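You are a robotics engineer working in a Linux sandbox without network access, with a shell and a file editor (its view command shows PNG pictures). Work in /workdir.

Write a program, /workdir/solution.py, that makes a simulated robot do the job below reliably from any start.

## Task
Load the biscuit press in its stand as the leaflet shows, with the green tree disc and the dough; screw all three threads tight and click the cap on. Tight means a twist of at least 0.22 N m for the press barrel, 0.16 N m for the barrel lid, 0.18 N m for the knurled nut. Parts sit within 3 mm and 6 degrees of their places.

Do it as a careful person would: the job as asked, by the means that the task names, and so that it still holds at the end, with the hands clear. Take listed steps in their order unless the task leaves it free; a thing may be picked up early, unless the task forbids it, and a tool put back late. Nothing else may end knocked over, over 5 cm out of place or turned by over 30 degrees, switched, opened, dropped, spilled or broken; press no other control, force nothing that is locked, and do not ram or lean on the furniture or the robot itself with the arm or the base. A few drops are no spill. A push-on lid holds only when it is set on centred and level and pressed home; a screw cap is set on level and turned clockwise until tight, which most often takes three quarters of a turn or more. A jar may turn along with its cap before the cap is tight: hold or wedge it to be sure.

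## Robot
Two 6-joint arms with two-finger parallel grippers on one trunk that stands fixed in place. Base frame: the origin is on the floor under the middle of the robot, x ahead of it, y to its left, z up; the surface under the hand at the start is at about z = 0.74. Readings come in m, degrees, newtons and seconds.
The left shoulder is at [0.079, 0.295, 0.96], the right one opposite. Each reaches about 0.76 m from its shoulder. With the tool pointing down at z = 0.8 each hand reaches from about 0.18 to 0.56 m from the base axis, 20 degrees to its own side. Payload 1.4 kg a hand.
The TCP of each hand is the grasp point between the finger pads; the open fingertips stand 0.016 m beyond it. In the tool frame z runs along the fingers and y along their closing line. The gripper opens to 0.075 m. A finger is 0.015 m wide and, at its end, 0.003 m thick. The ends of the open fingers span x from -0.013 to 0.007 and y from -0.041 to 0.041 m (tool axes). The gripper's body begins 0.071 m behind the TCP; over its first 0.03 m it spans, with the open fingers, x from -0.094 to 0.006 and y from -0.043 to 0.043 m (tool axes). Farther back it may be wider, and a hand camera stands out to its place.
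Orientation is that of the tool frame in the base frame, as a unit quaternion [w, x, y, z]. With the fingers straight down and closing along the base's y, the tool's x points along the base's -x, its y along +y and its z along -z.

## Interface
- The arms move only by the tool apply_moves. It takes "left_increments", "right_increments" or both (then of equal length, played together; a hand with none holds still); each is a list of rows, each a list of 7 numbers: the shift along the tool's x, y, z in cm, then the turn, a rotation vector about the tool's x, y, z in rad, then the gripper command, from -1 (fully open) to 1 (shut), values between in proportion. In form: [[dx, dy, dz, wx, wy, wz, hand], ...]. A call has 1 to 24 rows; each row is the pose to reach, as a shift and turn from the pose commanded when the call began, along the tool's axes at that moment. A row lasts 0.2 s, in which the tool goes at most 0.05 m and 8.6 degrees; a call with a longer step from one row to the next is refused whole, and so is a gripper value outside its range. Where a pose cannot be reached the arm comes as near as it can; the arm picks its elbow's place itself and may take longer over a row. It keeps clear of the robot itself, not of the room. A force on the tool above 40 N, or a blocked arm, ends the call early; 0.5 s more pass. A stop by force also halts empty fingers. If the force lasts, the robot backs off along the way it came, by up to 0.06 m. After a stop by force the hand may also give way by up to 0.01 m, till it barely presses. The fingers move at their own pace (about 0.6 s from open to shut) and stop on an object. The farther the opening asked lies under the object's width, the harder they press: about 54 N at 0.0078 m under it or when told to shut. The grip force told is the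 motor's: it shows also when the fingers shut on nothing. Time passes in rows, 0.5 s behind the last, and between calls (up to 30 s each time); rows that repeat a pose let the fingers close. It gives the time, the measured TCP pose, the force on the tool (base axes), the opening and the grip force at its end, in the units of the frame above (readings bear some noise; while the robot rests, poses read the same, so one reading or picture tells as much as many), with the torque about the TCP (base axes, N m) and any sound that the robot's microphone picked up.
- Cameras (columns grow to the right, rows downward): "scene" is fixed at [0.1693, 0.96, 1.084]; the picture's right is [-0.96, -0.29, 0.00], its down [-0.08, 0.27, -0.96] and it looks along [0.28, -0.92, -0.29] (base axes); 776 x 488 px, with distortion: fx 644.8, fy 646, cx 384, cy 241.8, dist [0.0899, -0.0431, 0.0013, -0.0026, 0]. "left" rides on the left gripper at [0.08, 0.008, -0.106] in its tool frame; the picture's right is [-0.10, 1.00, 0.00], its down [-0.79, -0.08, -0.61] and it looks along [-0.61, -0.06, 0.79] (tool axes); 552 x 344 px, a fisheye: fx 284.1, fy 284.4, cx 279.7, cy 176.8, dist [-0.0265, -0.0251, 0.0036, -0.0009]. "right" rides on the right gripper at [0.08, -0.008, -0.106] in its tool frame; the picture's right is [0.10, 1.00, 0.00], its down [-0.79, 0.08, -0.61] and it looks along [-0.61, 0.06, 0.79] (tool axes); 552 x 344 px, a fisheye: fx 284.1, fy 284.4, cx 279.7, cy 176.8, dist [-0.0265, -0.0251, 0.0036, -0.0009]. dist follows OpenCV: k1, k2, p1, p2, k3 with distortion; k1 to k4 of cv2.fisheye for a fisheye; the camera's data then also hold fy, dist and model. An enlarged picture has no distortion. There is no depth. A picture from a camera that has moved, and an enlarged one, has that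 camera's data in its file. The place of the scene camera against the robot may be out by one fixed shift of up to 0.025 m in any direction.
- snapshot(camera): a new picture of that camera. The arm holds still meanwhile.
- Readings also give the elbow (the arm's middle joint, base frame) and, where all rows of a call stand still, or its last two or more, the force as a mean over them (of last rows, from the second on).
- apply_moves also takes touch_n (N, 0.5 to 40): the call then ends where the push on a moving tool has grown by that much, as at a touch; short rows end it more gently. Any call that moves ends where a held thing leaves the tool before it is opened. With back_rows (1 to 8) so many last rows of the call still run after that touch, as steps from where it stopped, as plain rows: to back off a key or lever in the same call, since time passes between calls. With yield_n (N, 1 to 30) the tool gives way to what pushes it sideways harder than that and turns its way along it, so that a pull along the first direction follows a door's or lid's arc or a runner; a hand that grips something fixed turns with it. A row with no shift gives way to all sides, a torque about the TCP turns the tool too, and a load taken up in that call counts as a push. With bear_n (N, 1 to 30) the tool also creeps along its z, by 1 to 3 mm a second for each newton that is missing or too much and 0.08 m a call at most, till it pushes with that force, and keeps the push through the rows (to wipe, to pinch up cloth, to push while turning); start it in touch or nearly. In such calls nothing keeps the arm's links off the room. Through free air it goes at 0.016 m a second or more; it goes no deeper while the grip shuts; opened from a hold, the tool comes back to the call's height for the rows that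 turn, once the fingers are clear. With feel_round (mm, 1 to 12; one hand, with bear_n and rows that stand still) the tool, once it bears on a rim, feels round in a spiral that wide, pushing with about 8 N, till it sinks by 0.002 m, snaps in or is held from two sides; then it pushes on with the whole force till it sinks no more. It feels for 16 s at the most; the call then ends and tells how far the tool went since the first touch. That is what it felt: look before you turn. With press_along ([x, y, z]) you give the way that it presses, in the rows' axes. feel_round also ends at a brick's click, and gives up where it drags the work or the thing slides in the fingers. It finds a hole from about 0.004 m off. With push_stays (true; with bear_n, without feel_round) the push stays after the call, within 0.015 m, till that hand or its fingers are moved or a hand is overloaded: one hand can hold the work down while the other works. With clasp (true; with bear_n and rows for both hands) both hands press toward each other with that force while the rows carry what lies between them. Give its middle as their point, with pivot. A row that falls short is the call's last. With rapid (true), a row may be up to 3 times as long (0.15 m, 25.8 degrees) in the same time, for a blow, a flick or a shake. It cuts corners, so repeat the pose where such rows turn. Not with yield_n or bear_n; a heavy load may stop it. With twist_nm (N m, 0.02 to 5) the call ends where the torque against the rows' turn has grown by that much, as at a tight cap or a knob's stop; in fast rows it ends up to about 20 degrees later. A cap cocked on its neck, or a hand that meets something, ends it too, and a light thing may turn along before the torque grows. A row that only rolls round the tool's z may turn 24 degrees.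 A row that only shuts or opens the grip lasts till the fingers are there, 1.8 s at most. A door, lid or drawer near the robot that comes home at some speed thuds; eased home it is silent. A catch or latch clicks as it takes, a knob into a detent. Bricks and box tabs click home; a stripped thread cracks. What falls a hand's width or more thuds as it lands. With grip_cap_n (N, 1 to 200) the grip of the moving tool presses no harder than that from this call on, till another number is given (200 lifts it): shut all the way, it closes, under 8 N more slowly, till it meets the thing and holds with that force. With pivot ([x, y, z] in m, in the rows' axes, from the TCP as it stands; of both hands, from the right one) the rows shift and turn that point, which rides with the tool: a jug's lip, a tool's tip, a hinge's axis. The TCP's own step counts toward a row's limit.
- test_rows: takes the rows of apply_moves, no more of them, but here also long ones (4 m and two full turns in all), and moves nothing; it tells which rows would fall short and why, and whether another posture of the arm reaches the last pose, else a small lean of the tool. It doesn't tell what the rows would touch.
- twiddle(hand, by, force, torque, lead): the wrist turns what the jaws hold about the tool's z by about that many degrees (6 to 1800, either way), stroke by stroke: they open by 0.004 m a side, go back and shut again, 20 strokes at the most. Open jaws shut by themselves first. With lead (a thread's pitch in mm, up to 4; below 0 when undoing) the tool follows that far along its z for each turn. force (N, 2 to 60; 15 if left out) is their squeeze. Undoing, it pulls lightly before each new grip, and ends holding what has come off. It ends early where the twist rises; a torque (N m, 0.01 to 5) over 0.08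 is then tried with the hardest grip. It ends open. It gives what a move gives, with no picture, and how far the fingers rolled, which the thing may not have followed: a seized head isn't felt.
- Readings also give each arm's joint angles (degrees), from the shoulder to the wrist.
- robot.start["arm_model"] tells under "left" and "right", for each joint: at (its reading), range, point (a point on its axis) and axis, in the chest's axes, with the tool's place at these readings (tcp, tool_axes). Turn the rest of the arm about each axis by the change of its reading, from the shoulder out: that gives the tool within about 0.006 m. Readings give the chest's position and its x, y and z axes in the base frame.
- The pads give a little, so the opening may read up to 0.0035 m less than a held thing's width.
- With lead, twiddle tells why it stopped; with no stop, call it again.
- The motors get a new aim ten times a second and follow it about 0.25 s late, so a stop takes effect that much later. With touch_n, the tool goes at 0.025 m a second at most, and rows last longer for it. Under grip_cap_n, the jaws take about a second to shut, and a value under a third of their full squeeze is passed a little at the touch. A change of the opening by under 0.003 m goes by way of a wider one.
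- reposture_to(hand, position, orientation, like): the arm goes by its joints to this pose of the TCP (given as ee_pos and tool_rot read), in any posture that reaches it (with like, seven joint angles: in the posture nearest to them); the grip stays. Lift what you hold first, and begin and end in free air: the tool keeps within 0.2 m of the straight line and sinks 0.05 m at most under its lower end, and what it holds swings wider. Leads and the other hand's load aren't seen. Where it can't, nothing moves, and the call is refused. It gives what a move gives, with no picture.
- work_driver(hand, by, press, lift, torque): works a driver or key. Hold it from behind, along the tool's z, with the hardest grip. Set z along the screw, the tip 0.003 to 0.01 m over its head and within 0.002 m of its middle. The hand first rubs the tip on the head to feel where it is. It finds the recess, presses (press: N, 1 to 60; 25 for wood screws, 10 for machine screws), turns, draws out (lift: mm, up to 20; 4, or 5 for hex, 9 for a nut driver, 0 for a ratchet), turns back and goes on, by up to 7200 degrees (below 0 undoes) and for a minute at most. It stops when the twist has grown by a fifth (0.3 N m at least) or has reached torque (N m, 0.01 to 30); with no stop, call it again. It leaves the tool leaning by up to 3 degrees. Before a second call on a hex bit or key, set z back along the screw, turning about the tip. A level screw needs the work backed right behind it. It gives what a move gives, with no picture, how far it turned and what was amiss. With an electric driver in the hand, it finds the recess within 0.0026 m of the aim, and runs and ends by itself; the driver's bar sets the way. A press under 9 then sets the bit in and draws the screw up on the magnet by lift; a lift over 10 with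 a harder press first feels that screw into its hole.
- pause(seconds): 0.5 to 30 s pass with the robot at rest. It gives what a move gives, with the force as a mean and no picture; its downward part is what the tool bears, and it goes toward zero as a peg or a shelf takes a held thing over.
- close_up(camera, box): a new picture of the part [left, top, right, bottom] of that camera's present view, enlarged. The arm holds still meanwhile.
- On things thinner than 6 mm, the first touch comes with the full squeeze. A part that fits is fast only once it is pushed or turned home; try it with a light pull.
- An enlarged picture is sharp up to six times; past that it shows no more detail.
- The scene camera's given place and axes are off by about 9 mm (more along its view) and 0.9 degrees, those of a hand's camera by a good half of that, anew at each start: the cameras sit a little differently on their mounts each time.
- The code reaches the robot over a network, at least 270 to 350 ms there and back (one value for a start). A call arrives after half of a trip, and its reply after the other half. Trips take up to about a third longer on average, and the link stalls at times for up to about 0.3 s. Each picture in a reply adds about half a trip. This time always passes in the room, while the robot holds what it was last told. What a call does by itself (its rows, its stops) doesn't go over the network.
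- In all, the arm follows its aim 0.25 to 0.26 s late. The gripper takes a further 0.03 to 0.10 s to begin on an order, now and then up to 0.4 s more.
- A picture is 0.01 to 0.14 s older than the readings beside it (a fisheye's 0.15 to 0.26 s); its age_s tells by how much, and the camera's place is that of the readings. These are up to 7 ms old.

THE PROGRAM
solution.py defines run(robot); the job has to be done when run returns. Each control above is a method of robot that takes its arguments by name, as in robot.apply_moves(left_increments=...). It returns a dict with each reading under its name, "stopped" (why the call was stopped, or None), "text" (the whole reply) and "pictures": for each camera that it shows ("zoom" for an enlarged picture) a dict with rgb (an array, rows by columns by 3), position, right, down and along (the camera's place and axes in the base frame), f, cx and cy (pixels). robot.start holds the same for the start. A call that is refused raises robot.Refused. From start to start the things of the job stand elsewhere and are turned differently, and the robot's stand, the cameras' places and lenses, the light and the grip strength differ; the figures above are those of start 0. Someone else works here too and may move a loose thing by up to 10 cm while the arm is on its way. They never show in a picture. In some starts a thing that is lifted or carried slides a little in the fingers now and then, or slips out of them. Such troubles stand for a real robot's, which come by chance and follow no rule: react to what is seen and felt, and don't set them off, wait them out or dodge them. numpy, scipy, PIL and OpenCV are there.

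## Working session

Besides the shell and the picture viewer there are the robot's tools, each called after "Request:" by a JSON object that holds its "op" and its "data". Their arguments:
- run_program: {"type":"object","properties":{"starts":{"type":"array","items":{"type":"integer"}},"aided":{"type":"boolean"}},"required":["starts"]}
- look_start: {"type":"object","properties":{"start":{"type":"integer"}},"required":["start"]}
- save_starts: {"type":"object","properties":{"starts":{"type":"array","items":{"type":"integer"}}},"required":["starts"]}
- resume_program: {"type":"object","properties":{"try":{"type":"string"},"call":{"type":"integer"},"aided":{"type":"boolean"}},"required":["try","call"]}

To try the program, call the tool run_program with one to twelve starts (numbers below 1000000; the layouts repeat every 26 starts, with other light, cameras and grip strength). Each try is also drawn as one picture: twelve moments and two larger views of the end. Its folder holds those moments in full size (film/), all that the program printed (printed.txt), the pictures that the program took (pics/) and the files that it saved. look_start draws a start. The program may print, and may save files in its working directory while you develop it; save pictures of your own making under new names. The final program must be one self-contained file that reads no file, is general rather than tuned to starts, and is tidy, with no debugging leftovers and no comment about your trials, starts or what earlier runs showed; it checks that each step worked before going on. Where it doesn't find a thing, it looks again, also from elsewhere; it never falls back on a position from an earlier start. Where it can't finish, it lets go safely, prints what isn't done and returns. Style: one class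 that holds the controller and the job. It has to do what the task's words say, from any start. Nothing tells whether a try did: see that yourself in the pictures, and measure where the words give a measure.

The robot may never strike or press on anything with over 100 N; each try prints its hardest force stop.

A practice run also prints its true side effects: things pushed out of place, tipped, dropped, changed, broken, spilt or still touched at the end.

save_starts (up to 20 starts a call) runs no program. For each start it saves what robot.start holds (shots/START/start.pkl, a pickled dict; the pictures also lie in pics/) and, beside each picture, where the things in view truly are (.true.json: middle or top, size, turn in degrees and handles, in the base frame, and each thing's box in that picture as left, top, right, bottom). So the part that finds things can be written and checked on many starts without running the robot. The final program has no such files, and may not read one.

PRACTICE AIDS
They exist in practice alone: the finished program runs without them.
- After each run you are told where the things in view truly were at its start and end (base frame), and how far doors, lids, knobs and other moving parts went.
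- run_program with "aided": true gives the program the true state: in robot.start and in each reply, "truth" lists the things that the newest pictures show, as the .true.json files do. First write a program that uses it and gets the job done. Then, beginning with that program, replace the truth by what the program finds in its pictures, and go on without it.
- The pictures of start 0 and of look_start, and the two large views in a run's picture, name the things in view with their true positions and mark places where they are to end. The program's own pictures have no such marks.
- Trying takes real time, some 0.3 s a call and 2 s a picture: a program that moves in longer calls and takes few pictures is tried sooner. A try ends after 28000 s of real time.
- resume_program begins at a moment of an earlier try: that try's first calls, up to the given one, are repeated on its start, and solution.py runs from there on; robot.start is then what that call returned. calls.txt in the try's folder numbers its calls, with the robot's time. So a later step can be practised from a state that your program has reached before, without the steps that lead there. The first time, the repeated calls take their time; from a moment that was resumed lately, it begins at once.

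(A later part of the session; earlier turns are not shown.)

```bash
cd /workdir && ls && wc -l src/*.py && cat build.sh && cat src/a_geometry.py
```

```text
__pycache__
build.sh
c1.py
c10.py
c11.py
c12.py
c2.py
c3.py
c4.py
c5.py
c6.py
c6b.py
c7.py
c8.py
c9.py
cal1.pkl
exp.py
kin.py
lg
low.py
mont.py
mounts.pkl
off.py
old
pics
runs
shapes.py
shots
shw.py
solution.py
src
start0
v
vis.py
  222 src/a_geometry.py
  115 src/b_shapes.py
  153 src/c_edges.py
   82 src/dev.py
  154 src/e_state.py
  100 src/f_seeing.py
  109 src/h_moving.py
  120 src/i_handling.py
    6 src/j_job.py
 1061 total
#!/bin/sh
# build.sh        -> dev build (src/[a-z]_*.py + src/dev.py + exp.py);  build.sh final -> final program
cd /workdir
if [ "$1" = final ]; then cat src/[a-z]_*.py > solution.py; else cat src/[a-z]_*.py src/dev.py ${1:-exp.py} > solution.py; fi
python3 -m py_compile solution.py
"""Loads the biscuit press: ring, tree disc, barrel, dough, plunger, lid, finger bar, nut and cap.

Every part has a small mesh whose edges are fitted to close-ups from the hand cameras. One Kalman
filter turns these fits into the places of the parts and the errors of both arms. One hand works
while the other watches from the side. Lengths are in metres unless said otherwise, angles in
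radians, and poses are 4 x 4 matrices (or stacks of them).
"""
from itertools import product
from types import SimpleNamespace as Record

import cv2
import numpy as np
from numpy.linalg import inv, norm
from scipy.spatial.transform import Rotation

MM, DEG = 1e-3, np.pi / 180
X, Y, Z = range(3)
HANDS = ("left", "right")
OTHER = {"left": "right", "right": "left"}
SIDE = {"left": -1, "right": 1}
TABLE = 0.74


# ------------------------------------------------------------------------------------------ poses

def shift(x, y, z):
    offset = np.stack(np.broadcast_arrays(x, y, z), -1)
    pose = np.tile(np.eye(4), offset.shape[:-1] + (1, 1))
    pose[..., :3, 3] = offset
    return pose


def rise(z):
    return shift(0, 0, z)


def turn(axis, angle):
    pose = np.tile(np.eye(4), np.shape(angle) + (1, 1))
    i, j = (axis + 1) % 3, (axis + 2) % 3
    pose[..., i, i] = pose[..., j, j] = np.cos(angle)
    pose[..., j, i], pose[..., i, j] = np.sin(angle), -np.sin(angle)
    return pose


def as_pose(step):
    """The pose that a screw motion leads to, given as a shift and a rotation vector."""
    way, spin = np.array(step, float).reshape(2, 3)
    pose = shift(*way + np.cross(spin, way / 2 + np.cross(spin, way) / 6))
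    pose[:3, :3] = cv2.Rodrigues(spin)[0]
    return pose


def as_step(pose):
    """The screw motion that leads to a pose."""
    place, spin = pose[..., :3, 3], Rotation.from_matrix(pose[..., :3, :3]).as_rotvec()
    return np.concatenate([place - np.cross(spin, place / 2 - np.cross(spin, place) / 12), spin], -1)


def apply(pose, points):
    return np.asarray(points) @ pose[:3, :3].T + pose[:3, 3]


def adjoint(pose):
    """Maps a small step in a pose's own axes to the same motion about the origin."""
    out = np.kron(np.eye(2), pose[:3, :3])
    out[:3, 3:] = np.cross(pose[:3, 3], pose[:3, :3].T).T
    return out


def wrap(angle, period=2 * np.pi):
    return (angle + period / 2) % period - period / 2


def heading(vector):
    return np.arctan2(vector[..., Y], vector[..., X])


def lean(pose):
    return np.arccos(np.clip(pose[..., Z, Z], -1, 1))


def grid(*axes):
    return [values.ravel() for values in np.meshgrid(*axes, indexing="ij")]


# ------------------------------------------------------------------------------------------- arms

JOINT_AXES = (Z, Y, Y, Y, X, Z)
JOINT_ZEROS = np.array([0, 0, 0, 0, 90, 0]) * DEG
JOINT_LIMITS = np.array([[-100, -85, 22, -88, 8, -118], [125, 118, 172, 88, 172, 118]]) * DEG
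LINKS = np.array([[20, 0, 0], [0, 0, 264], [-60, 0, 245], [0, 0, 74.1], [0, 0, 0], [44, 0, 166.2]]) * MM
PARKED = np.array([-15, -30, 115, 55, 90, 0]) * DEG
ARM_WEIGHTS = [(2, rise(0), 11.8), (3, rise(0), 7.8), (4, rise(0), 4.9), (6, shift(-0.044, 0, -0.1), 9.8)]
FULL_OPENING = 0.075
PAD = shift(0.5 * MM, 0, 9 * MM)
# Sections of a finger in mm: z, back edge, inner face and outer face. Its front is flat.
FINGER = np.array([[-62, -94, 3.9, 24.6], [-50.4, -64.5, 3.2, 23.7], [-11.7, -29.8, 0.83, 7.54],
                   [1.7, -17.7, 0, 5.13], [15.5, -5.25, 0, 2.64]])
FINGER_FRONT = 6.1


def shoulder(hand):
    return np.array([0.06, -0.3 * SIDE[hand], 0.96])


def joint_signs(hand):
    return np.array([SIDE[hand], 1, 1, 1, SIDE[hand], SIDE[hand]])


def frames(hand, joints, flaws=None):
    """The frames of the six joints and of the tool; flaws are small errors ahead of each joint."""
    angles = (joints - JOINT_ZEROS) * joint_signs(hand)
    chain = [shift(*shoulder(hand))]
    for i, axis in enumerate(JOINT_AXES):
        if flaws is not None:
            chain[i] = chain[i] @ flaws[i]
        chain.append(chain[i] @ turn(axis, angles[..., i]) @ shift(*LINKS[i]))
    return chain


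def solve_joints(hand, tool):
    """Inverse kinematics. A pose out of reach gives a stretched elbow, which is past its limit."""
    wrist = (tool @ np.append(-LINKS[5], 1))[..., :3] - shoulder(hand)
    swing = heading(wrist)
    local = turn(Z, -swing) @ tool
    pitch = np.arctan2(local[..., X, Z], local[..., Z, Z])
    out = norm(wrist[..., :2], axis=-1) - LINKS[0, X] - LINKS[3, Z] * np.sin(pitch)
    up = wrist[..., Z] - LINKS[3, Z] * np.cos(pitch)
    upper, fore = norm(LINKS[1:3], axis=1)
    bend = np.arccos(np.clip((out ** 2 + up ** 2 - upper ** 2 - fore ** 2) / (2 * upper * fore), -1, 1))
    lift = np.arctan2(out, up) - np.arctan2(fore * np.sin(bend), upper + fore * np.cos(bend))
    elbow = bend - np.arctan2(LINKS[2, X], LINKS[2, Z])
    angles = [swing, lift, elbow, wrap(pitch - lift - elbow), -np.arcsin(np.clip(local[..., Y, Z], -1, 1)),
              np.arctan2(local[..., Y, X], local[..., Y, Y])]
    return np.stack(angles, -1) * joint_signs(hand) + JOINT_ZEROS


def joint_room(joints):
    """How far the nearest joint is from its limit."""
    return np.minimum(joints - JOINT_LIMITS[0], JOINT_LIMITS[1] - joints).min(-1)


def joint_loads(hand, joints, weights):
    """The torque on each joint from weights, each given as (frame, place in that frame, newtons)."""
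    chain, loads = frames(hand, joints), np.zeros(np.shape(joints))
    for (i, axis), (link, place, weight) in product(enumerate(JOINT_AXES), weights):
        if link > i:
            moment = np.cross((chain[link] @ place - chain[i])[..., :3, 3], [0, 0, -weight])
            loads[..., i] += (moment * chain[i][..., :3, axis]).sum(-1)
    return loads * joint_signs(hand)


def grip_pose(azimuth, pitch, height):
    """The tool in a part's frame, its pads on the part's axis and its fingers pitched from upright."""
    return rise(height) @ turn(Z, azimuth) @ turn(Y, np.pi - pitch) @ inv(PAD)


def hand_balls(opening):
    """Balls (x, y, z, radius) that cover the gripper and its camera, in the tool's frame."""
    balls = []
    for z in (14, 8, 0, -10, -22, -35, -48, -60):
        back, inner, outer = (np.interp(z, FINGER[:, 0], FINGER[:, k]) for k in (1, 2, 3))
        radius = (outer - inner) / 2
        for x, side in product(np.linspace(back + radius, FINGER_FRONT - radius, 2 if z > 5 else 4), (-1, 1)):
            balls.append([x, side * (opening / MM / 2 + inner + radius), z, radius])
    balls += [[x, y, -72, 8] for x, y in product(range(-86, 0, 14), (-10, 0, 10))]
    balls += [[x, y, -86, 20] for x, y in product((-74, -44, -14), (-32, 0, 32))]
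    balls += [[-44, 0, z, 40] for z in (-115, -145, -175)]
    balls += [[15, 0, -119, 14], [50, 0, -119, 16], [89, -8, -118, 17], [89, 8, -118, 17]]
    return np.array(balls) * MM


def carried(frame, balls):
    return balls[:, :3] @ np.swapaxes(frame[..., :3, :3], -1, -2) + frame[..., None, :3, 3]


def arm_gaps(chain, tool_balls, solids):
    """The gaps from an arm with these frames to the table, to each solid and to its own upper arm."""
    forearm = np.array([[0, 0, z, 38] for z in range(-200, 1, 40)]) * MM
    wrist = np.array([[-35, 0, -37, 36], [-45, 0, 0, 40]]) * MM
    centres = [carried(chain[3], forearm), carried(chain[4], wrist), carried(chain[6], tool_balls)]
    room = clearance(np.concatenate(centres, -2), np.r_[forearm, wrist, tool_balls][:, 3], solids)
    own = clearance(carried(inv(chain[2]) @ chain[6], tool_balls), tool_balls[:, 3], [(np.eye(4), post(50, -300, 40))])
    return np.concatenate([room, own[..., 1:]], -1)


def arm_solids(chain):
    """Roomy solids round an arm that stands still."""
    return [(chain[2], post(60, -300, 55)), (chain[3], post(55, -290, 50)),
            (chain[4] @ shift(-0.025, 0, 0), block(70, 50, -80, 45, 40)),
            (chain[6] @ shift(-0.044, 0, 0), block(60, 72, -170, -40, 20)),
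            (chain[6] @ shift(-0.02, 0, 0), block(36, 62, -40, 25, 10)),
            (chain[6] @ shift(0.055, 0, 0), block(62, 30, -145, -92, 10))]


# ----------------------------------------------------------------------------------------- solids

def block(half_x, half_y, bottom, top, corner=1):
    """An upright block with rounded corners, given in mm."""
    return np.array([half_x, half_y, bottom, top, corner]) * MM


def post(radius, bottom, top):
    return block(radius, radius, bottom, top, radius)


def clearance(centres, radii, solids):
    """For each set of balls, its gap to the table and to each of the placed solids."""
    gaps = [(centres[..., Z] - TABLE - radii).min(-1)]
    points = centres.reshape(-1, 3).T.astype(np.float32)
    for pose, solid in solids:
        half_x, half_y, bottom, top, corner = solid.tolist()
        into = inv(pose).astype(np.float32)
        x, y, z = into[:3, :3] @ points + into[:3, 3:]
        x, y = np.abs(x) - half_x + corner, np.abs(y) - half_y + corner
        side = np.sqrt(np.maximum(x, 0) ** 2 + np.maximum(y, 0) ** 2) + np.minimum(np.maximum(x, y), 0) - corner
        up = np.abs(z - (bottom + top) / 2) - (top - bottom) / 2
        away = np.sqrt(np.maximum(side, 0) ** 2 + np.maximum(up, 0) ** 2) + np.minimum(np.maximum(side, up), 0)
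        gaps.append((away.reshape(centres.shape[:-1]) - radii).min(-1))
    return np.stack(gaps, -1)
```

```bash
cd /workdir && cat src/b_shapes.py src/c_edges.py
```

```text
# ----------------------------------------------------------------------- shapes, all given in mm

AROUND = np.arange(48) * 2 * np.pi / 48


def circle(radius, z):
    return np.c_[radius * np.cos(AROUND), radius * np.sin(AROUND), np.full(len(AROUND), z)]


def hexagon(apothem, z):
    return circle(apothem / np.cos(AROUND % (np.pi / 3) - np.pi / 6), z)


def mirrored(quarter, z):
    half = np.r_[quarter, quarter[::-1] * [-1, 1]]
    return np.c_[np.r_[half, -half], np.full(2 * len(half), z)]


def arc(x, y, radius, first, last, count):
    angles = np.linspace(first, last, count)
    return np.c_[x + radius * np.cos(angles), y + radius * np.sin(angles)]


def oblong(half_x, half_y, corner, z):
    return mirrored(arc(half_x - corner, half_y - corner, corner, 0, np.pi / 2, 12), z)


def bar_outline(inset, z):
    end = arc(46, 1.9, 9 - inset, 0, np.pi / 2, 6)
    return mirrored(np.r_[end, arc(0, 0, 18.9 - inset, np.arcsin((10.9 - inset) / (18.9 - inset)), 1.48, 6)], z)


def loft(rings, creases=(), opaque=True):
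    """A mesh through the rings. Its edges show as outlines, at sharp corners and at the creases."""
    points = np.array(rings) * MM
    count, size = points.shape[:2]
    points = points.reshape(-1, 3)
    here = np.arange(count * size).reshape(count, size)
    ahead = np.roll(here, -1, 1)
    normals = np.cross(points[ahead[1:]] - points[here[:-1]], points[here[1:]] - points[ahead[:-1]])
    normals /= norm(normals, axis=2, keepdims=True) + 1e-15
    level = np.abs(normals[..., Z]).min(1) > 0.9999
    normals[level] = np.sign(normals[level].sum(1, keepdims=True)) * [0, 0, 1]
    one = np.r_[normals[:-1], np.roll(normals, 1, 1)].reshape(-1, 3)
    other = np.r_[normals[1:], normals].reshape(-1, 3)
    sharp = (one * other).sum(1) < 0.6
    sharp[:(count - 2) * size] = np.repeat(np.isin(np.arange(1, count - 1), creases), size)
    edges = np.c_[np.r_[here[1:-1], here[:-1]].ravel(), np.r_[ahead[1:-1], here[1:]].ravel()]
    faces = np.c_[np.r_[here[:-1], here[:-1]].ravel(), np.r_[ahead[:-1], ahead[1:]].ravel(),
                  np.r_[ahead[1:], here[1:]].ravel()]
    return Record(edges=points[edges], one=one, other=other, sharp=sharp, faces=points[faces if opaque else faces[:0]])


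def lathe(profile, creases=(), opaque=True):
    return loft([circle(radius, z) for radius, z in profile], creases, opaque)


def puck(radius, height, bevel):
    return lathe([(0, 0), (radius - bevel, 0), (radius, bevel), (radius, height - bevel), (radius - bevel, height),
                  (0, height)])


def tapered_box(sections):
    """A mesh through rectangles, each given as (x0, x1, y0, y1, z)."""
    rings = [np.array([[x1, y0, z], [x1, y1, z], [x0, y1, z], [x0, y0, z]]) for x0, x1, y0, y1, z in sections]
    return loft([np.tile(rings[0].mean(0), (4, 1)), *rings, np.tile(rings[-1].mean(0), (4, 1))])


def joined(*meshes):
    return Record(**{key: np.concatenate([vars(mesh)[key] for mesh in meshes]) for key in vars(meshes[0])})


def fingers_mesh(opening):
    half = opening / MM / 2
    return joined(*(tapered_box([(back, FINGER_FRONT, *sorted([side * (half + inner), side * (half + outer)]), z)
                                 for z, back, inner, outer in FINGER]) for side in (-1, 1)))


PALM = tapered_box([(-94, 6, -43, 43, -100), (-94, 6, -70, 70, -58)])
DISC = puck(22.5, 5, 0.6)
MESHES = {
    "stand": loft([circle(0, 0), oblong(64.7, 64.7, 4.9, 0), oblong(68, 68, 8.2, 3.3), oblong(68, 68, 8.2, 22.1),
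                   oblong(67.4, 67.4, 7.6, 23.4), oblong(66.1, 66.1, 6.3, 24), circle(45, 24), hexagon(30.05, 24),
                   hexagon(28.67, 22.2), hexagon(28.67, 14), circle(0, 14)], creases=(7, 8, 9)),
    "ring": loft([circle(19, 4), circle(19, 0), hexagon(27.3, 0), hexagon(28, 2.4), hexagon(28, 18), circle(24.7, 18),
                  circle(23.4, 16.9), circle(23.4, 4), circle(19, 4), circle(19, 0)], creases=(4, 5, 6, 8)),
    "disc": DISC, "heart": DISC, "star": DISC,
    "barrel": joined(lathe([(22.3, 71), (22.8, 71), (22.8, 77), (22.3, 77)], creases=(1, 2)),
                     lathe([(20, 0), (22.3, 0), (22.3, 90), (20, 90)], opaque=False)),
    "dough": puck(18, 65, 2.7),
    "plunger": lathe([(0, 0), (18.4, 0), (19.4, 1), (19.4, 8), (18.9, 8.5), (4.95, 8.5), (4.95, 133), (3.6, 135),
                      (0, 135)]),
    "lid": lathe([(0, 0), (27.35, 0), (27.35, 12.8), (26.4, 14.7), (8.8, 14.7), (8.8, 34), (7.8, 35), (5.4, 35),
                  (5.4, 15), (0, 15)], creases=(7,)),
    "bar": loft([circle(9.5, 9), circle(9.5, 0), bar_outline(1, 0), bar_outline(0, 1.5), bar_outline(0, 7.5),
                 bar_outline(1, 9), circle(9.5, 9), circle(9.5, 0)], creases=(6,)),
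    "nut": lathe([(9.4, 12), (9.4, 0), (15.3, 0), (16.2, 1), (16.2, 11), (15.3, 12), (9.4, 12), (9.4, 0)],
                 creases=(5, 6)),
    "cap": lathe([(0, 0), (11.9, 0), (11.9, 11.9), (17.8, 11.9), (18.9, 14.2), (18.9, 22), (15, 26), (0, 26)]),
    "coaster": puck(44, 6, 1),
}
SOLIDS = {
    "stand": [block(68, 68, 0, 24, 8)], "ring": [post(29, 0, 18)],
    "disc": [post(22.5, 0, 5)], "heart": [post(22.5, -18, 5)], "star": [post(22.5, -18, 5)],
    "barrel": [post(22.8, 0, 90)], "dough": [post(18, 0, 65)], "plunger": [post(19.4, 0, 9), post(5, 0, 135)],
    "lid": [post(27.4, 0, 15), post(8.8, 0, 35)], "bar": [post(19, 0, 9), block(55, 11, 0, 9, 9)],
    "nut": [post(16.2, 0, 12)], "cap": [post(12, 0, 12), post(19, 12, 26)], "coaster": [post(44, 0, 6)],
    "leaflet": [block(210, 97, 0, 265)],
}
ROBOT_BODY = [(np.eye(4), block(160, 450, 790, 900)), (np.eye(4), post(80, 0, 1600)),
              *((shift(*shoulder(hand)), post(70, -100, 50)) for hand in HANDS)]
HEIGHT = {name: max(solid[3] for solid in solids) for name, solids in SOLIDS.items()}
RADIUS = {name: norm(mesh.edges - [0, 0, HEIGHT[name] / 2], axis=2).max() for name, mesh in MESHES.items()}


# ----------------------------------------------------------------------- fitting meshes to edges

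def project(points, shot):
    return points[..., :2] / points[..., 2:] * shot.focal + shot.centre


def fisheye(points, lens):
    off_axis = norm(points[..., :2], axis=-1, keepdims=True) + 1e-9
    angle = np.arctan2(off_axis, points[..., 2:])
    bent = angle * np.polyval([*lens["dist"][::-1], 1], np.minimum(angle, 1.3) ** 2)
    return points[..., :2] / off_axis * bent * [lens["f"], lens["fy"]] + [lens["cx"], lens["cy"]]


def shadow_cones(mesh, pose):
    """For each face turned to the camera, the planes round the space that it hides."""
    corners = apply(pose, mesh.faces)
    planes = np.cross(corners[:, [1, 2, 0]], corners[:, [2, 0, 1]])
    volume = (planes[:, 0] * corners[:, 0]).sum(1)
    facing = volume < -1e-14
    return (planes[facing] / volume[facing, None, None]).transpose(1, 0, 2).astype(np.float32)


def hidden(points, cones):
    a, b, c = cones @ points.T.astype(np.float32)
    return ((a >= 0) & (b >= 0) & (c >= 0) & (a + b + c > 1 + 0.7 * MM / points[:, Z])).any(0)


def outline(mesh, pose, shot, blockers=None, count=260):
    """Points along the edges of a mesh that show in a shot, with their pixels and outward normals."""
    to_eye = inv(pose)[:3, 3] - mesh.edges[:, 0]
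    one, other = (to_eye * mesh.one).sum(1) > 0, (to_eye * mesh.other).sum(1) > 0
    shown = np.flatnonzero((one != other) | (one & mesh.sharp))
    ends = apply(pose, mesh.edges[shown])
    ends[..., Z] = np.maximum(ends[..., Z], 0.02)
    along = np.diff(project(ends, shot), axis=1)[:, 0]
    length = norm(along, axis=1) + 1e-9
    total = np.cumsum(length)
    marks = np.arange(0.5, total[-1], max(2, total[-1] / count))
    k = np.searchsorted(total, marks)
    share = ((total[k] - marks) / length[k])[:, None]
    points = ends[k, 0] * share + ends[k, 1] * (1 - share)
    pixels = project(points, shot)
    normals = along[k, ::-1] * [1, -1] / length[k, None]
    outward = project(points + 1e-4 * (mesh.one + mesh.other)[shown[k]] @ pose[:3, :3].T, shot) - pixels
    normals[(outward * normals).sum(1) < 0] *= -1
    aside = np.c_[normals, np.zeros(len(k))] * points[:, 2:] / shot.focal
    seen = ((pixels > 4) & (pixels < np.array(shot.image.shape[1::-1]) - 5)).all(1)
    seen[seen] = ~hidden((points + 0.4 * aside)[seen], shadow_cones(mesh, pose))
    for offset in (-3, 3) if blockers is not None else ():
        seen[seen] = ~hidden((points + offset * aside)[seen], blockers)
    return Record(points=apply(inv(pose), points[seen]), pixels=pixels[seen], normals=normals[seen])


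def edge_peaks(image, line, reach):
    """Offsets and strengths of the four best edges across each point of an outline."""
    pitch = 0.5 if reach < 8 else 1
    offsets = np.arange(-reach - 1, reach + 1.01, pitch)
    profile = 0
    for slide in (-1.5, 0, 1.5):
        start = line.pixels + slide * line.normals[:, ::-1] * [1, -1]
        pixels = (start[:, None] + offsets[:, None] * line.normals[:, None]).astype(np.float32)
        profile += cv2.remap(image, pixels, None, cv2.INTER_CUBIC, borderMode=cv2.BORDER_REPLICATE) / 3
    slope = norm(profile[:, 2:] - profile[:, :-2], axis=2) / (2 * pitch)
    before, middle, after = slope[:, :-2], slope[:, 1:-1], slope[:, 2:]
    strength = np.where((middle >= before) & (middle > after), middle, 0)
    place = offsets[2:-2] + pitch / 2 * (before - after) / np.minimum(before - 2 * middle + after, -1e-6)
    best = np.argsort(-strength, 1)[:, :4]
    return np.take_along_axis(place, best, 1), np.take_along_axis(strength, best, 1)


def edge_maps(shot, cell):
    """Coarse maps of how well an edge runs in each of eight directions."""
    if cell not in shot.maps:
        smooth = cv2.GaussianBlur(shot.image, (0, 0), 1)
        dx, dy = cv2.Sobel(smooth, -1, 1, 0) / 8, cv2.Sobel(smooth, -1, 0, 1) / 8
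        xx, yy, xy = (dx * dx).sum(2), (dy * dy).sum(2), (dx * dy).sum(2)
        power = xx + yy + 1e-6
        shot.maps[cell] = []
        for angle in np.arange(8, dtype=np.float32) * np.pi / 4:
            match = np.clip(((xx - yy) * np.cos(angle) + 2 * xy * np.sin(angle)) / power, 0, 1)
            score = cv2.dilate(match * match * match * power / (power + 36), np.ones((2 * cell + 1,) * 2))
            shot.maps[cell].append(cv2.GaussianBlur(score, (0, 0), 0.7 * cell)[::cell, ::cell].copy())
    return shot.maps[cell]


def best_swing(line, shot, reach):
    """The turn about the camera, up to so many pixels, that lays an outline best on the edges."""
    cell = 4
    cells = int(reach / cell) + 1
    size = 2 * cells + 1
    votes = np.zeros((size, size), np.float32)
    direction = np.round(heading(line.normals) / (np.pi / 8)).astype(int) % 8
    for k, score in enumerate(edge_maps(shot, cell)):
        score = np.pad(score, cells + 1)
        for x, y in np.round(line.pixels[direction == k] / cell).astype(int) + 1:
            votes += score[y:y + size, x:x + size]
    slide = (np.array(np.unravel_index(votes.argmax(), votes.shape))[::-1] - cells) * cell
    a, b = (np.append(line.pixels.mean(0) + offset - shot.centre, shot.focal) for offset in (0, slide))
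    return as_pose([0, 0, 0, *np.cross(a, b) / norm(a) / norm(b)])


def fit_edges(mesh, expected, spread, shot, blockers=None):
    """Fits a mesh near its expected pose in the camera's frame; spread is that pose's covariance.
    Where that leaves much room, the best of several starts is taken."""
    best = Record(pose=expected, score=0, surprise=0, line=outline(mesh, expected, shot, blockers))
    if len(best.line.points) < 25:
        return best
    slopes = pixel_slopes(best.line, expected, shot)
    doubt = 3.5 * np.sqrt((slopes @ spread * slopes).sum(1).max())
    draws = np.random.default_rng(0).multivariate_normal(np.zeros(6), spread, 4)
    for draw in np.r_[[np.zeros(6)], draws, -draws][:9 if doubt > 20 else 1]:
        pose = expected @ as_pose(draw)
        line = outline(mesh, pose, shot, blockers)
        if doubt > 12 and len(line.points):
            pose = best_swing(line, shot, min(doubt, 250)) @ pose
        fit = refine(mesh, pose, expected, inv(spread), shot, blockers, (16, 8, 4, 3) if doubt > 8 else (8, 4, 3))
        if fit and fit.score - fit.surprise / 300 > best.score - best.surprise / 300:
            best = fit
        if best.score > 0.65:
            break
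    return best


def refine(mesh, pose, expected, prior, shot, blockers, reaches):
    """Draws a mesh's outline onto the edges within so many pixels, ever more narrowly."""
    for reach in reaches:
        line = outline(mesh, pose, shot, blockers)
        if len(line.points) < 25:
            return None
        places, strength = edge_peaks(shot.image, line, reach)
        quality = strength ** 2 / (strength ** 2 + 16) * np.sqrt(strength / (strength.max(1, keepdims=True) + 1e-6))
        for width in reach * np.array([0.7, 0.5, 0.35, 0.25, 0.2, 0.2]):
            moved = ((project(apply(pose, line.points), shot) - line.pixels) * line.normals).sum(1)
            misses = places - moved[:, None]
            weights = quality / (1 + (misses / width) ** 2) ** 2
            chosen = np.arange(len(moved)), weights.argmax(1)
            slopes = pixel_slopes(line, pose, shot)
            weighted = slopes.T * weights[chosen] * 0.2 / width ** 2
            pull = weighted @ misses[chosen] - prior @ as_step(inv(expected) @ pose)
            pose = pose @ as_pose(np.linalg.solve(weighted @ slopes + prior, pull))
    step = as_step(inv(expected) @ pose)
    return Record(pose=pose, score=weights[chosen].mean(), line=line, weights=weights[chosen], step=step,
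                  information=weighted @ slopes, surprise=step @ prior @ step)


def pixel_slopes(line, pose, shot):
    """How far each outline point moves along its normal, in pixels, for a small step of the pose."""
    points = apply(pose, line.points)
    slope = np.c_[line.normals, -(line.normals * points[:, :2]).sum(1) / points[:, Z]] * shot.focal / points[:, 2:]
    slope = slope @ pose[:3, :3]
    return np.c_[slope, np.cross(line.points, slope)]
```

```bash
cd /workdir && cat src/e_state.py src/f_seeing.py
```

```text
# ---------------------------------------------------------------------------------------- the job

FRICTION = np.array([0.27, 0.15, 0.37, 0.38, 0.25, 0.33]) * DEG
FRICTION_BY_LOAD = np.array([0, 0.05, 0, 0, 0, 0]) * DEG
STIFFNESS = np.array([80, 80, 80, 10, 10, 10])
PLAY = 0.06 * DEG


def doubts(across, along, tilt, spin=0.01):
    """Standard deviations of a pose, given in mm and degrees."""
    return np.array([across * MM, across * MM, along * MM, tilt * DEG, tilt * DEG, spin * DEG])


def part(width, grip, pitches, entry, release, seat, period=0, sides=(0,)):
    """How a part is held and where it goes. Heights are in mm: the grip's above the part's foot,
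    the others are those of that foot above the table. A period of 0 degrees means round."""
    azimuths = np.add.outer(np.arange(0, 360, period or 10), sides).ravel() * DEG
    return Record(width=width * MM, grip=grip * MM, pitches=np.array(pitches) * DEG, entry=entry * MM,
                  release=release * MM, seat=seat * MM, period=period * DEG, azimuths=azimuths)


PARTS = {
    "ring": part(56, 15, (35, 45, 25, 50, 15, 5), 24, 18.5, 14, period=60),
    "disc": part(45, 9, (35, 45, 25, 52, 15, 5), 32, 32.5, 18),
    "barrel": part(44.6, 50, (50, 58, 42, 66, 34), 32, 26, 23),
    "dough": part(36, 57, (45, 55, 35, 65, 25), 113, 68, 23),
    "plunger": part(10, 75, (55, 65, 45, 75, 35), 113, 89, 88),
    "lid": part(17.6, 27, (52, 56, 48), 223, 107, 103.5),
    "bar": part(37.8, 11, (48, 51, 44), 223, 120, 118.2, period=180, sides=(-25, -12, 0, 12, 25)),
    "nut": part(32.4, 11, (48, 51, 44), 223, 131, 127.2),
    "cap": part(38, 19, (45, 52, 38), 223, 208, 208),
}


class PressLoader:
    def __init__(self, robot):
        self.robot, self.reply = robot, robot.start
        self.value, self.parent, self.slot = {}, {}, {}
        self.spread = np.zeros((0, 0))
        self.things, self.arms = [], {}
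        self.unexplored = [(rise(TABLE), post(2000, 0, 135))]
        self.random = np.random.default_rng(0)
        for hand in HANDS:
            lens, tool = robot.start["pictures"][hand], self.read_tool(hand)
            mount = inv(tool) @ self.read_camera(lens)
            self.arms[hand] = Record(lens=lens, mount=mount, command=tool, joints=solve_joints(hand, tool), jaw=-1.0)
            for i, axis in enumerate(JOINT_AXES):
                doubt = doubts(0.7, 0.7, 0.2, 0.2)
                doubt[3 + axis] = (1.2 if i < 3 else 3.5) * DEG
                self.assume((hand, i), np.eye(4), doubt)
            self.assume((hand, "camera"), mount, doubts(4, 4, 0.4, 0.4), hand)
            self.assume((hand, "sag"), np.array([0, 3, 3, 30, 20, 0]) * DEG / 100,
                        np.array([1, 4, 4, 12, 12, 10]) * DEG / 100)
            self.assume((hand, "play"), np.zeros(6), np.full(6, PLAY))

    # ------------------------------------------------------------------------------- readings

    def read_tool(self, hand):
        pose = shift(*self.reply[hand + "_ee_pos"])
        pose[:3, :3] = Rotation.from_quat(np.roll(self.reply[hand + "_tool_rot"], -1)).as_matrix()
        return pose

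    @staticmethod
    def read_camera(picture):
        pose = shift(*picture["position"])
        pose[:3, :3] = Rotation.from_matrix(np.c_[picture["right"], picture["down"], picture["along"]]).as_matrix()
        return pose

    def opening(self, hand):
        return self.reply[hand + "_grip_width"]

    def note_tool(self, hand, tool):
        """Takes in a reading of the tool; the joints' play is forgotten as they move."""
        arm, joints = self.arms[hand], solve_joints(hand, tool)
        kept, slot = np.exp(-np.abs(joints - arm.joints).max() / (8 * DEG)), self.slot[hand, "play"]
        self.value[hand, "play"] *= kept
        self.spread[slot] *= kept
        self.spread[:, slot] *= kept
        self.loosen((hand, "play"), np.full(6, PLAY * np.sqrt(1 - kept ** 2)))
        arm.joints = joints

    # ----------------------------------------------------------------------------- the filter

    def assume(self, name, value, doubt, parent=None):
        """Starts a pose, or a vector of six, anew."""
        if name not in self.slot:
            self.slot[name] = slice(len(self.spread), len(self.spread) + 6)
            self.spread = np.pad(self.spread, (0, 6))
        if name in SOLIDS and name not in self.things:
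            self.things.append(name)
        self.value[name], self.parent[name] = value, parent
        self.spread[self.slot[name]] = self.spread[:, self.slot[name]] = 0
        self.loosen(name, doubt)

    def loosen(self, name, doubt):
        self.spread[self.slot[name], self.slot[name]] += np.diag(doubt ** 2)

    def true_frames(self, hand, joints):
        give = self.value[hand, "sag"] * joint_loads(hand, joints, ARM_WEIGHTS) + self.value[hand, "play"]
        return frames(hand, joints + give, [self.value[hand, i] for i in range(6)])

    def joints_for(self, hand, tool):
        """The joint readings at which the tool truly has this pose."""
        joints = wanted = solve_joints(hand, tool)
        for _ in range(4):
            joints = joints + wanted - solve_joints(hand, self.true_frames(hand, joints)[6])
        return joints

    def locate(self, name):
        """A pose in the base frame, and how it moves with the filter's state."""
        slopes = np.zeros((6, len(self.spread)))
        if name is None:
            return np.eye(4), slopes
        if name in HANDS:
            joints = self.arms[name].joints
            chain, screws = self.true_frames(name, joints), slopes[:, self.slot[name, "play"]]
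            for i, (axis, sign) in enumerate(zip(JOINT_AXES, joint_signs(name))):
                slopes[:, self.slot[name, i]] = motion = adjoint(chain[i])
                screws[:, i] = sign * motion[:, 3 + axis]
            slopes[:, self.slot[name, "sag"]] = screws * joint_loads(name, joints, ARM_WEIGHTS)
            return chain[6], slopes
        pose, slopes = self.locate(self.parent[name])
        pose = pose @ self.value[name]
        slopes[:, self.slot[name]] = adjoint(pose)
        return pose, slopes

    def pose(self, name):
        return self.locate(name)[0]

    def middle(self, name):
        return apply(self.pose(name), [0, 0, HEIGHT[name] / 2])

    def relative(self, origin, name):
        """A pose in another's frame, and how it steps in its own axes with the filter's state."""
        (base, base_slopes), (pose, slopes) = self.locate(origin), self.locate(name)
        return inv(base) @ pose, adjoint(inv(pose)) @ (slopes - base_slopes)

    def attach(self, name, parent, doubt):
        """From now on the thing moves with a hand, with the stand or (None) not at all."""
        self.value[name], slopes = self.relative(parent, name)
        self.parent[name] = parent
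        self.spread[self.slot[name]] = slopes @ self.spread
        self.spread[:, self.slot[name]] = self.spread @ slopes.T
        self.loosen(name, doubt)

    def learn(self, slopes, spread, step, information):
        """Updates the state from a pose that had this spread and was then refined by this step."""
        gain = np.linalg.solve(spread, slopes @ self.spread).T
        self.spread -= gain @ (spread - inv(inv(spread) + information)) @ gain.T
        self.spread = (self.spread + self.spread.T) / 2
        for name, value in self.value.items():
            change = gain[self.slot[name]] @ step
            self.value[name] = value + change if value.ndim == 1 else value @ as_pose(change)

    # --------------------------------------------------------------------------------- seeing

    def close_up(self, hand, box):
        picture = self.robot.close_up(camera=hand, box=[int(edge) for edge in box])["pictures"]["zoom"]
        tool = self.read_camera(picture) @ inv(self.arms[hand].mount)
        self.note_tool(hand, tool)
        return Record(hand=hand, tool=tool, rgb=picture["rgb"], focal=picture["f"], maps={},
                      centre=np.array([picture["cx"], picture["cy"]]) - 0.5,
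                      image=cv2.GaussianBlur(picture["rgb"].astype(np.float32), (0, 0), 0.7),
                      fingers={side: fingers_mesh(self.opening(side)) for side in HANDS})

    def snap(self, hand, point, radius):
        """A close-up of a ball round a point."""
        lens = self.arms[hand].lens
        local = apply(inv(self.pose((hand, "camera"))), point)
        half = np.clip(lens["f"] * radius / norm(local), 46, 165)
        middle = np.clip(fisheye(local, lens), half, np.array(lens["rgb"].shape[1::-1]) - 1 - half)
        return self.close_up(hand, [*middle - half, *middle + half])

    def blockers(self, shot, name, pose):
        """The shadows of all that may hide a thing at this pose in the camera's frame."""
        eye = inv(self.pose((shot.hand, "camera")))
        meshes = []
        for hand in HANDS:
            tool = eye @ self.pose(hand)
            meshes += [(PALM, tool)] + [(shot.fingers[hand], tool)] * (hand != name)
        if name not in HANDS:
            target = apply(pose, [0, 0, HEIGHT[name] / 2])
            for other in self.things:
                if other != name and other in MESHES:
                    place = eye @ self.pose(other)
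                    middle = apply(place, [0, 0, HEIGHT[other] / 2])
                    if norm(middle - target * norm(middle) / norm(target)) < RADIUS[name] + RADIUS[other]:
                        meshes.append((MESHES[other], place))
        return np.concatenate([shadow_cones(*mesh) for mesh in meshes], 1)

    def match(self, shot, name):
        """Fits a thing, or a hand's fingers, where the filter expects it in a shot."""
        pose, slopes = self.relative((shot.hand, "camera"), name)
        ray = inv(pose)[:3, 3]
        spread = slopes @ self.spread @ slopes.T + np.diag(doubts(0.15, 0.2, 0.2, 0.2) ** 2)
        spread[:3, :3] += np.outer(ray, ray) * (0.002 if name in ("stand", *HANDS) else 0.008) ** 2
        mesh = shot.fingers[name] if name in HANDS else MESHES[name]
        fit = fit_edges(mesh, pose, spread, shot, self.blockers(shot, name, pose))
        fit.slopes, fit.spread = slopes, spread
        return fit

    def observe(self, shot, name):
        """Learns from a thing in a shot, and tells whether it was seen where it was expected."""
        fit = self.match(shot, name)
        seen = fit.score > 0.4 and fit.surprise < 40
        if seen:
            self.learn(fit.slopes, fit.spread, fit.step, fit.information)
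        return seen

    def look(self, hand, names, point=None, radius=None):
        """Takes a close-up, by default of the last thing named, and gives the names of those seen."""
        if point is None:
            point, radius = self.middle(names[-1]), RADIUS[names[-1]] + 0.025
        shot = self.snap(hand, point, radius)
        return [name for name in names if self.observe(shot, name)]

    def viewpoints(self, hand, point, distances, elevations, ignore=(), rolls=(0,)):
        """Postures from which a hand's camera has a point in plain view between the open fingers."""
        swing, distance, elevation, roll, nod = grid(np.arange(-70, 71, 14) * DEG, distances,
                                                     np.array(elevations) * DEG, np.array(rolls) * DEG,
                                                     np.array([6, 18]) * DEG)
        azimuth = heading(point - shoulder(hand)) + swing
        mount = self.value[hand, "camera"]
        squint = np.arctan2(-mount[X, Z], mount[Z, Z]) - nod
        eye = shift(*point) @ turn(Z, azimuth) @ turn(Y, np.pi / 2 + elevation) @ rise(-distance)
        joints = self.joints_for(hand, eye @ turn(Z, roll) @ turn(Y, squint) @ shift(*-mount[:3, 3]))
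        k = np.flatnonzero(joint_room(joints) > 4 * DEG)
        k = k[self.gaps(hand, joints[k]).min(-1) > 0.03]
        sight = point + (eye[k, None, :3, 3] - point) * np.linspace(0.25, 0.9, 12)[:, None]
        free = clearance(sight, 0, self.obstacles(hand, ignore))[:, 1:].min(-1)
        return Record(joints=joints[k], azimuth=azimuth[k], swing=swing[k], elevation=elevation[k],
                      distance=distance[k], roll=roll[k], nod=nod[k], blocked=np.clip(1 - free / 0.025, 0, 3))

    def view(self, hand, point, distance, elevation, swing=0, roll=0, ignore=()):
        """Brings a camera as near as it can to looking at a point in the given way (in degrees)."""
        views = self.viewpoints(hand, point, distance + np.array([0, 0.05, 0.12, 0.2]), range(15, 76, 12), ignore,
                                sorted({0, roll}))
        cost = (np.abs(views.swing - swing * DEG) + np.abs(views.elevation - elevation * DEG) + views.blocked
                + np.abs(views.roll - roll * DEG) + 4 * views.distance - views.nod / 2)
        return any(self.travel(hand, views.joints[k]) for k in np.argsort(cost)[:3])

    def calibrate_fingers(self, hand):
        """Finds how the camera sits on the hand from the fingers' outlines."""
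        for opening in (0.03, 0.055):
            self.set_jaws(hand, opening)
            self.look(hand, [hand], apply(self.pose(hand), [0, 0, -0.02]), 0.055)
        self.set_jaws(hand, FULL_OPENING)

    def calibrate_arm(self, hand):
        """Finds an arm's errors from several views of the stand."""
        for style in ((0.33, 45, 0, 0), (0.3, 40, 35, -30), (0.28, 65, 0, 30), (0.3, 40, -35, 30), (0.28, 25, 0, -20)):
            if self.view(hand, self.middle("stand"), *style, ignore=["stand"]):
                self.look(hand, ["stand"])
```

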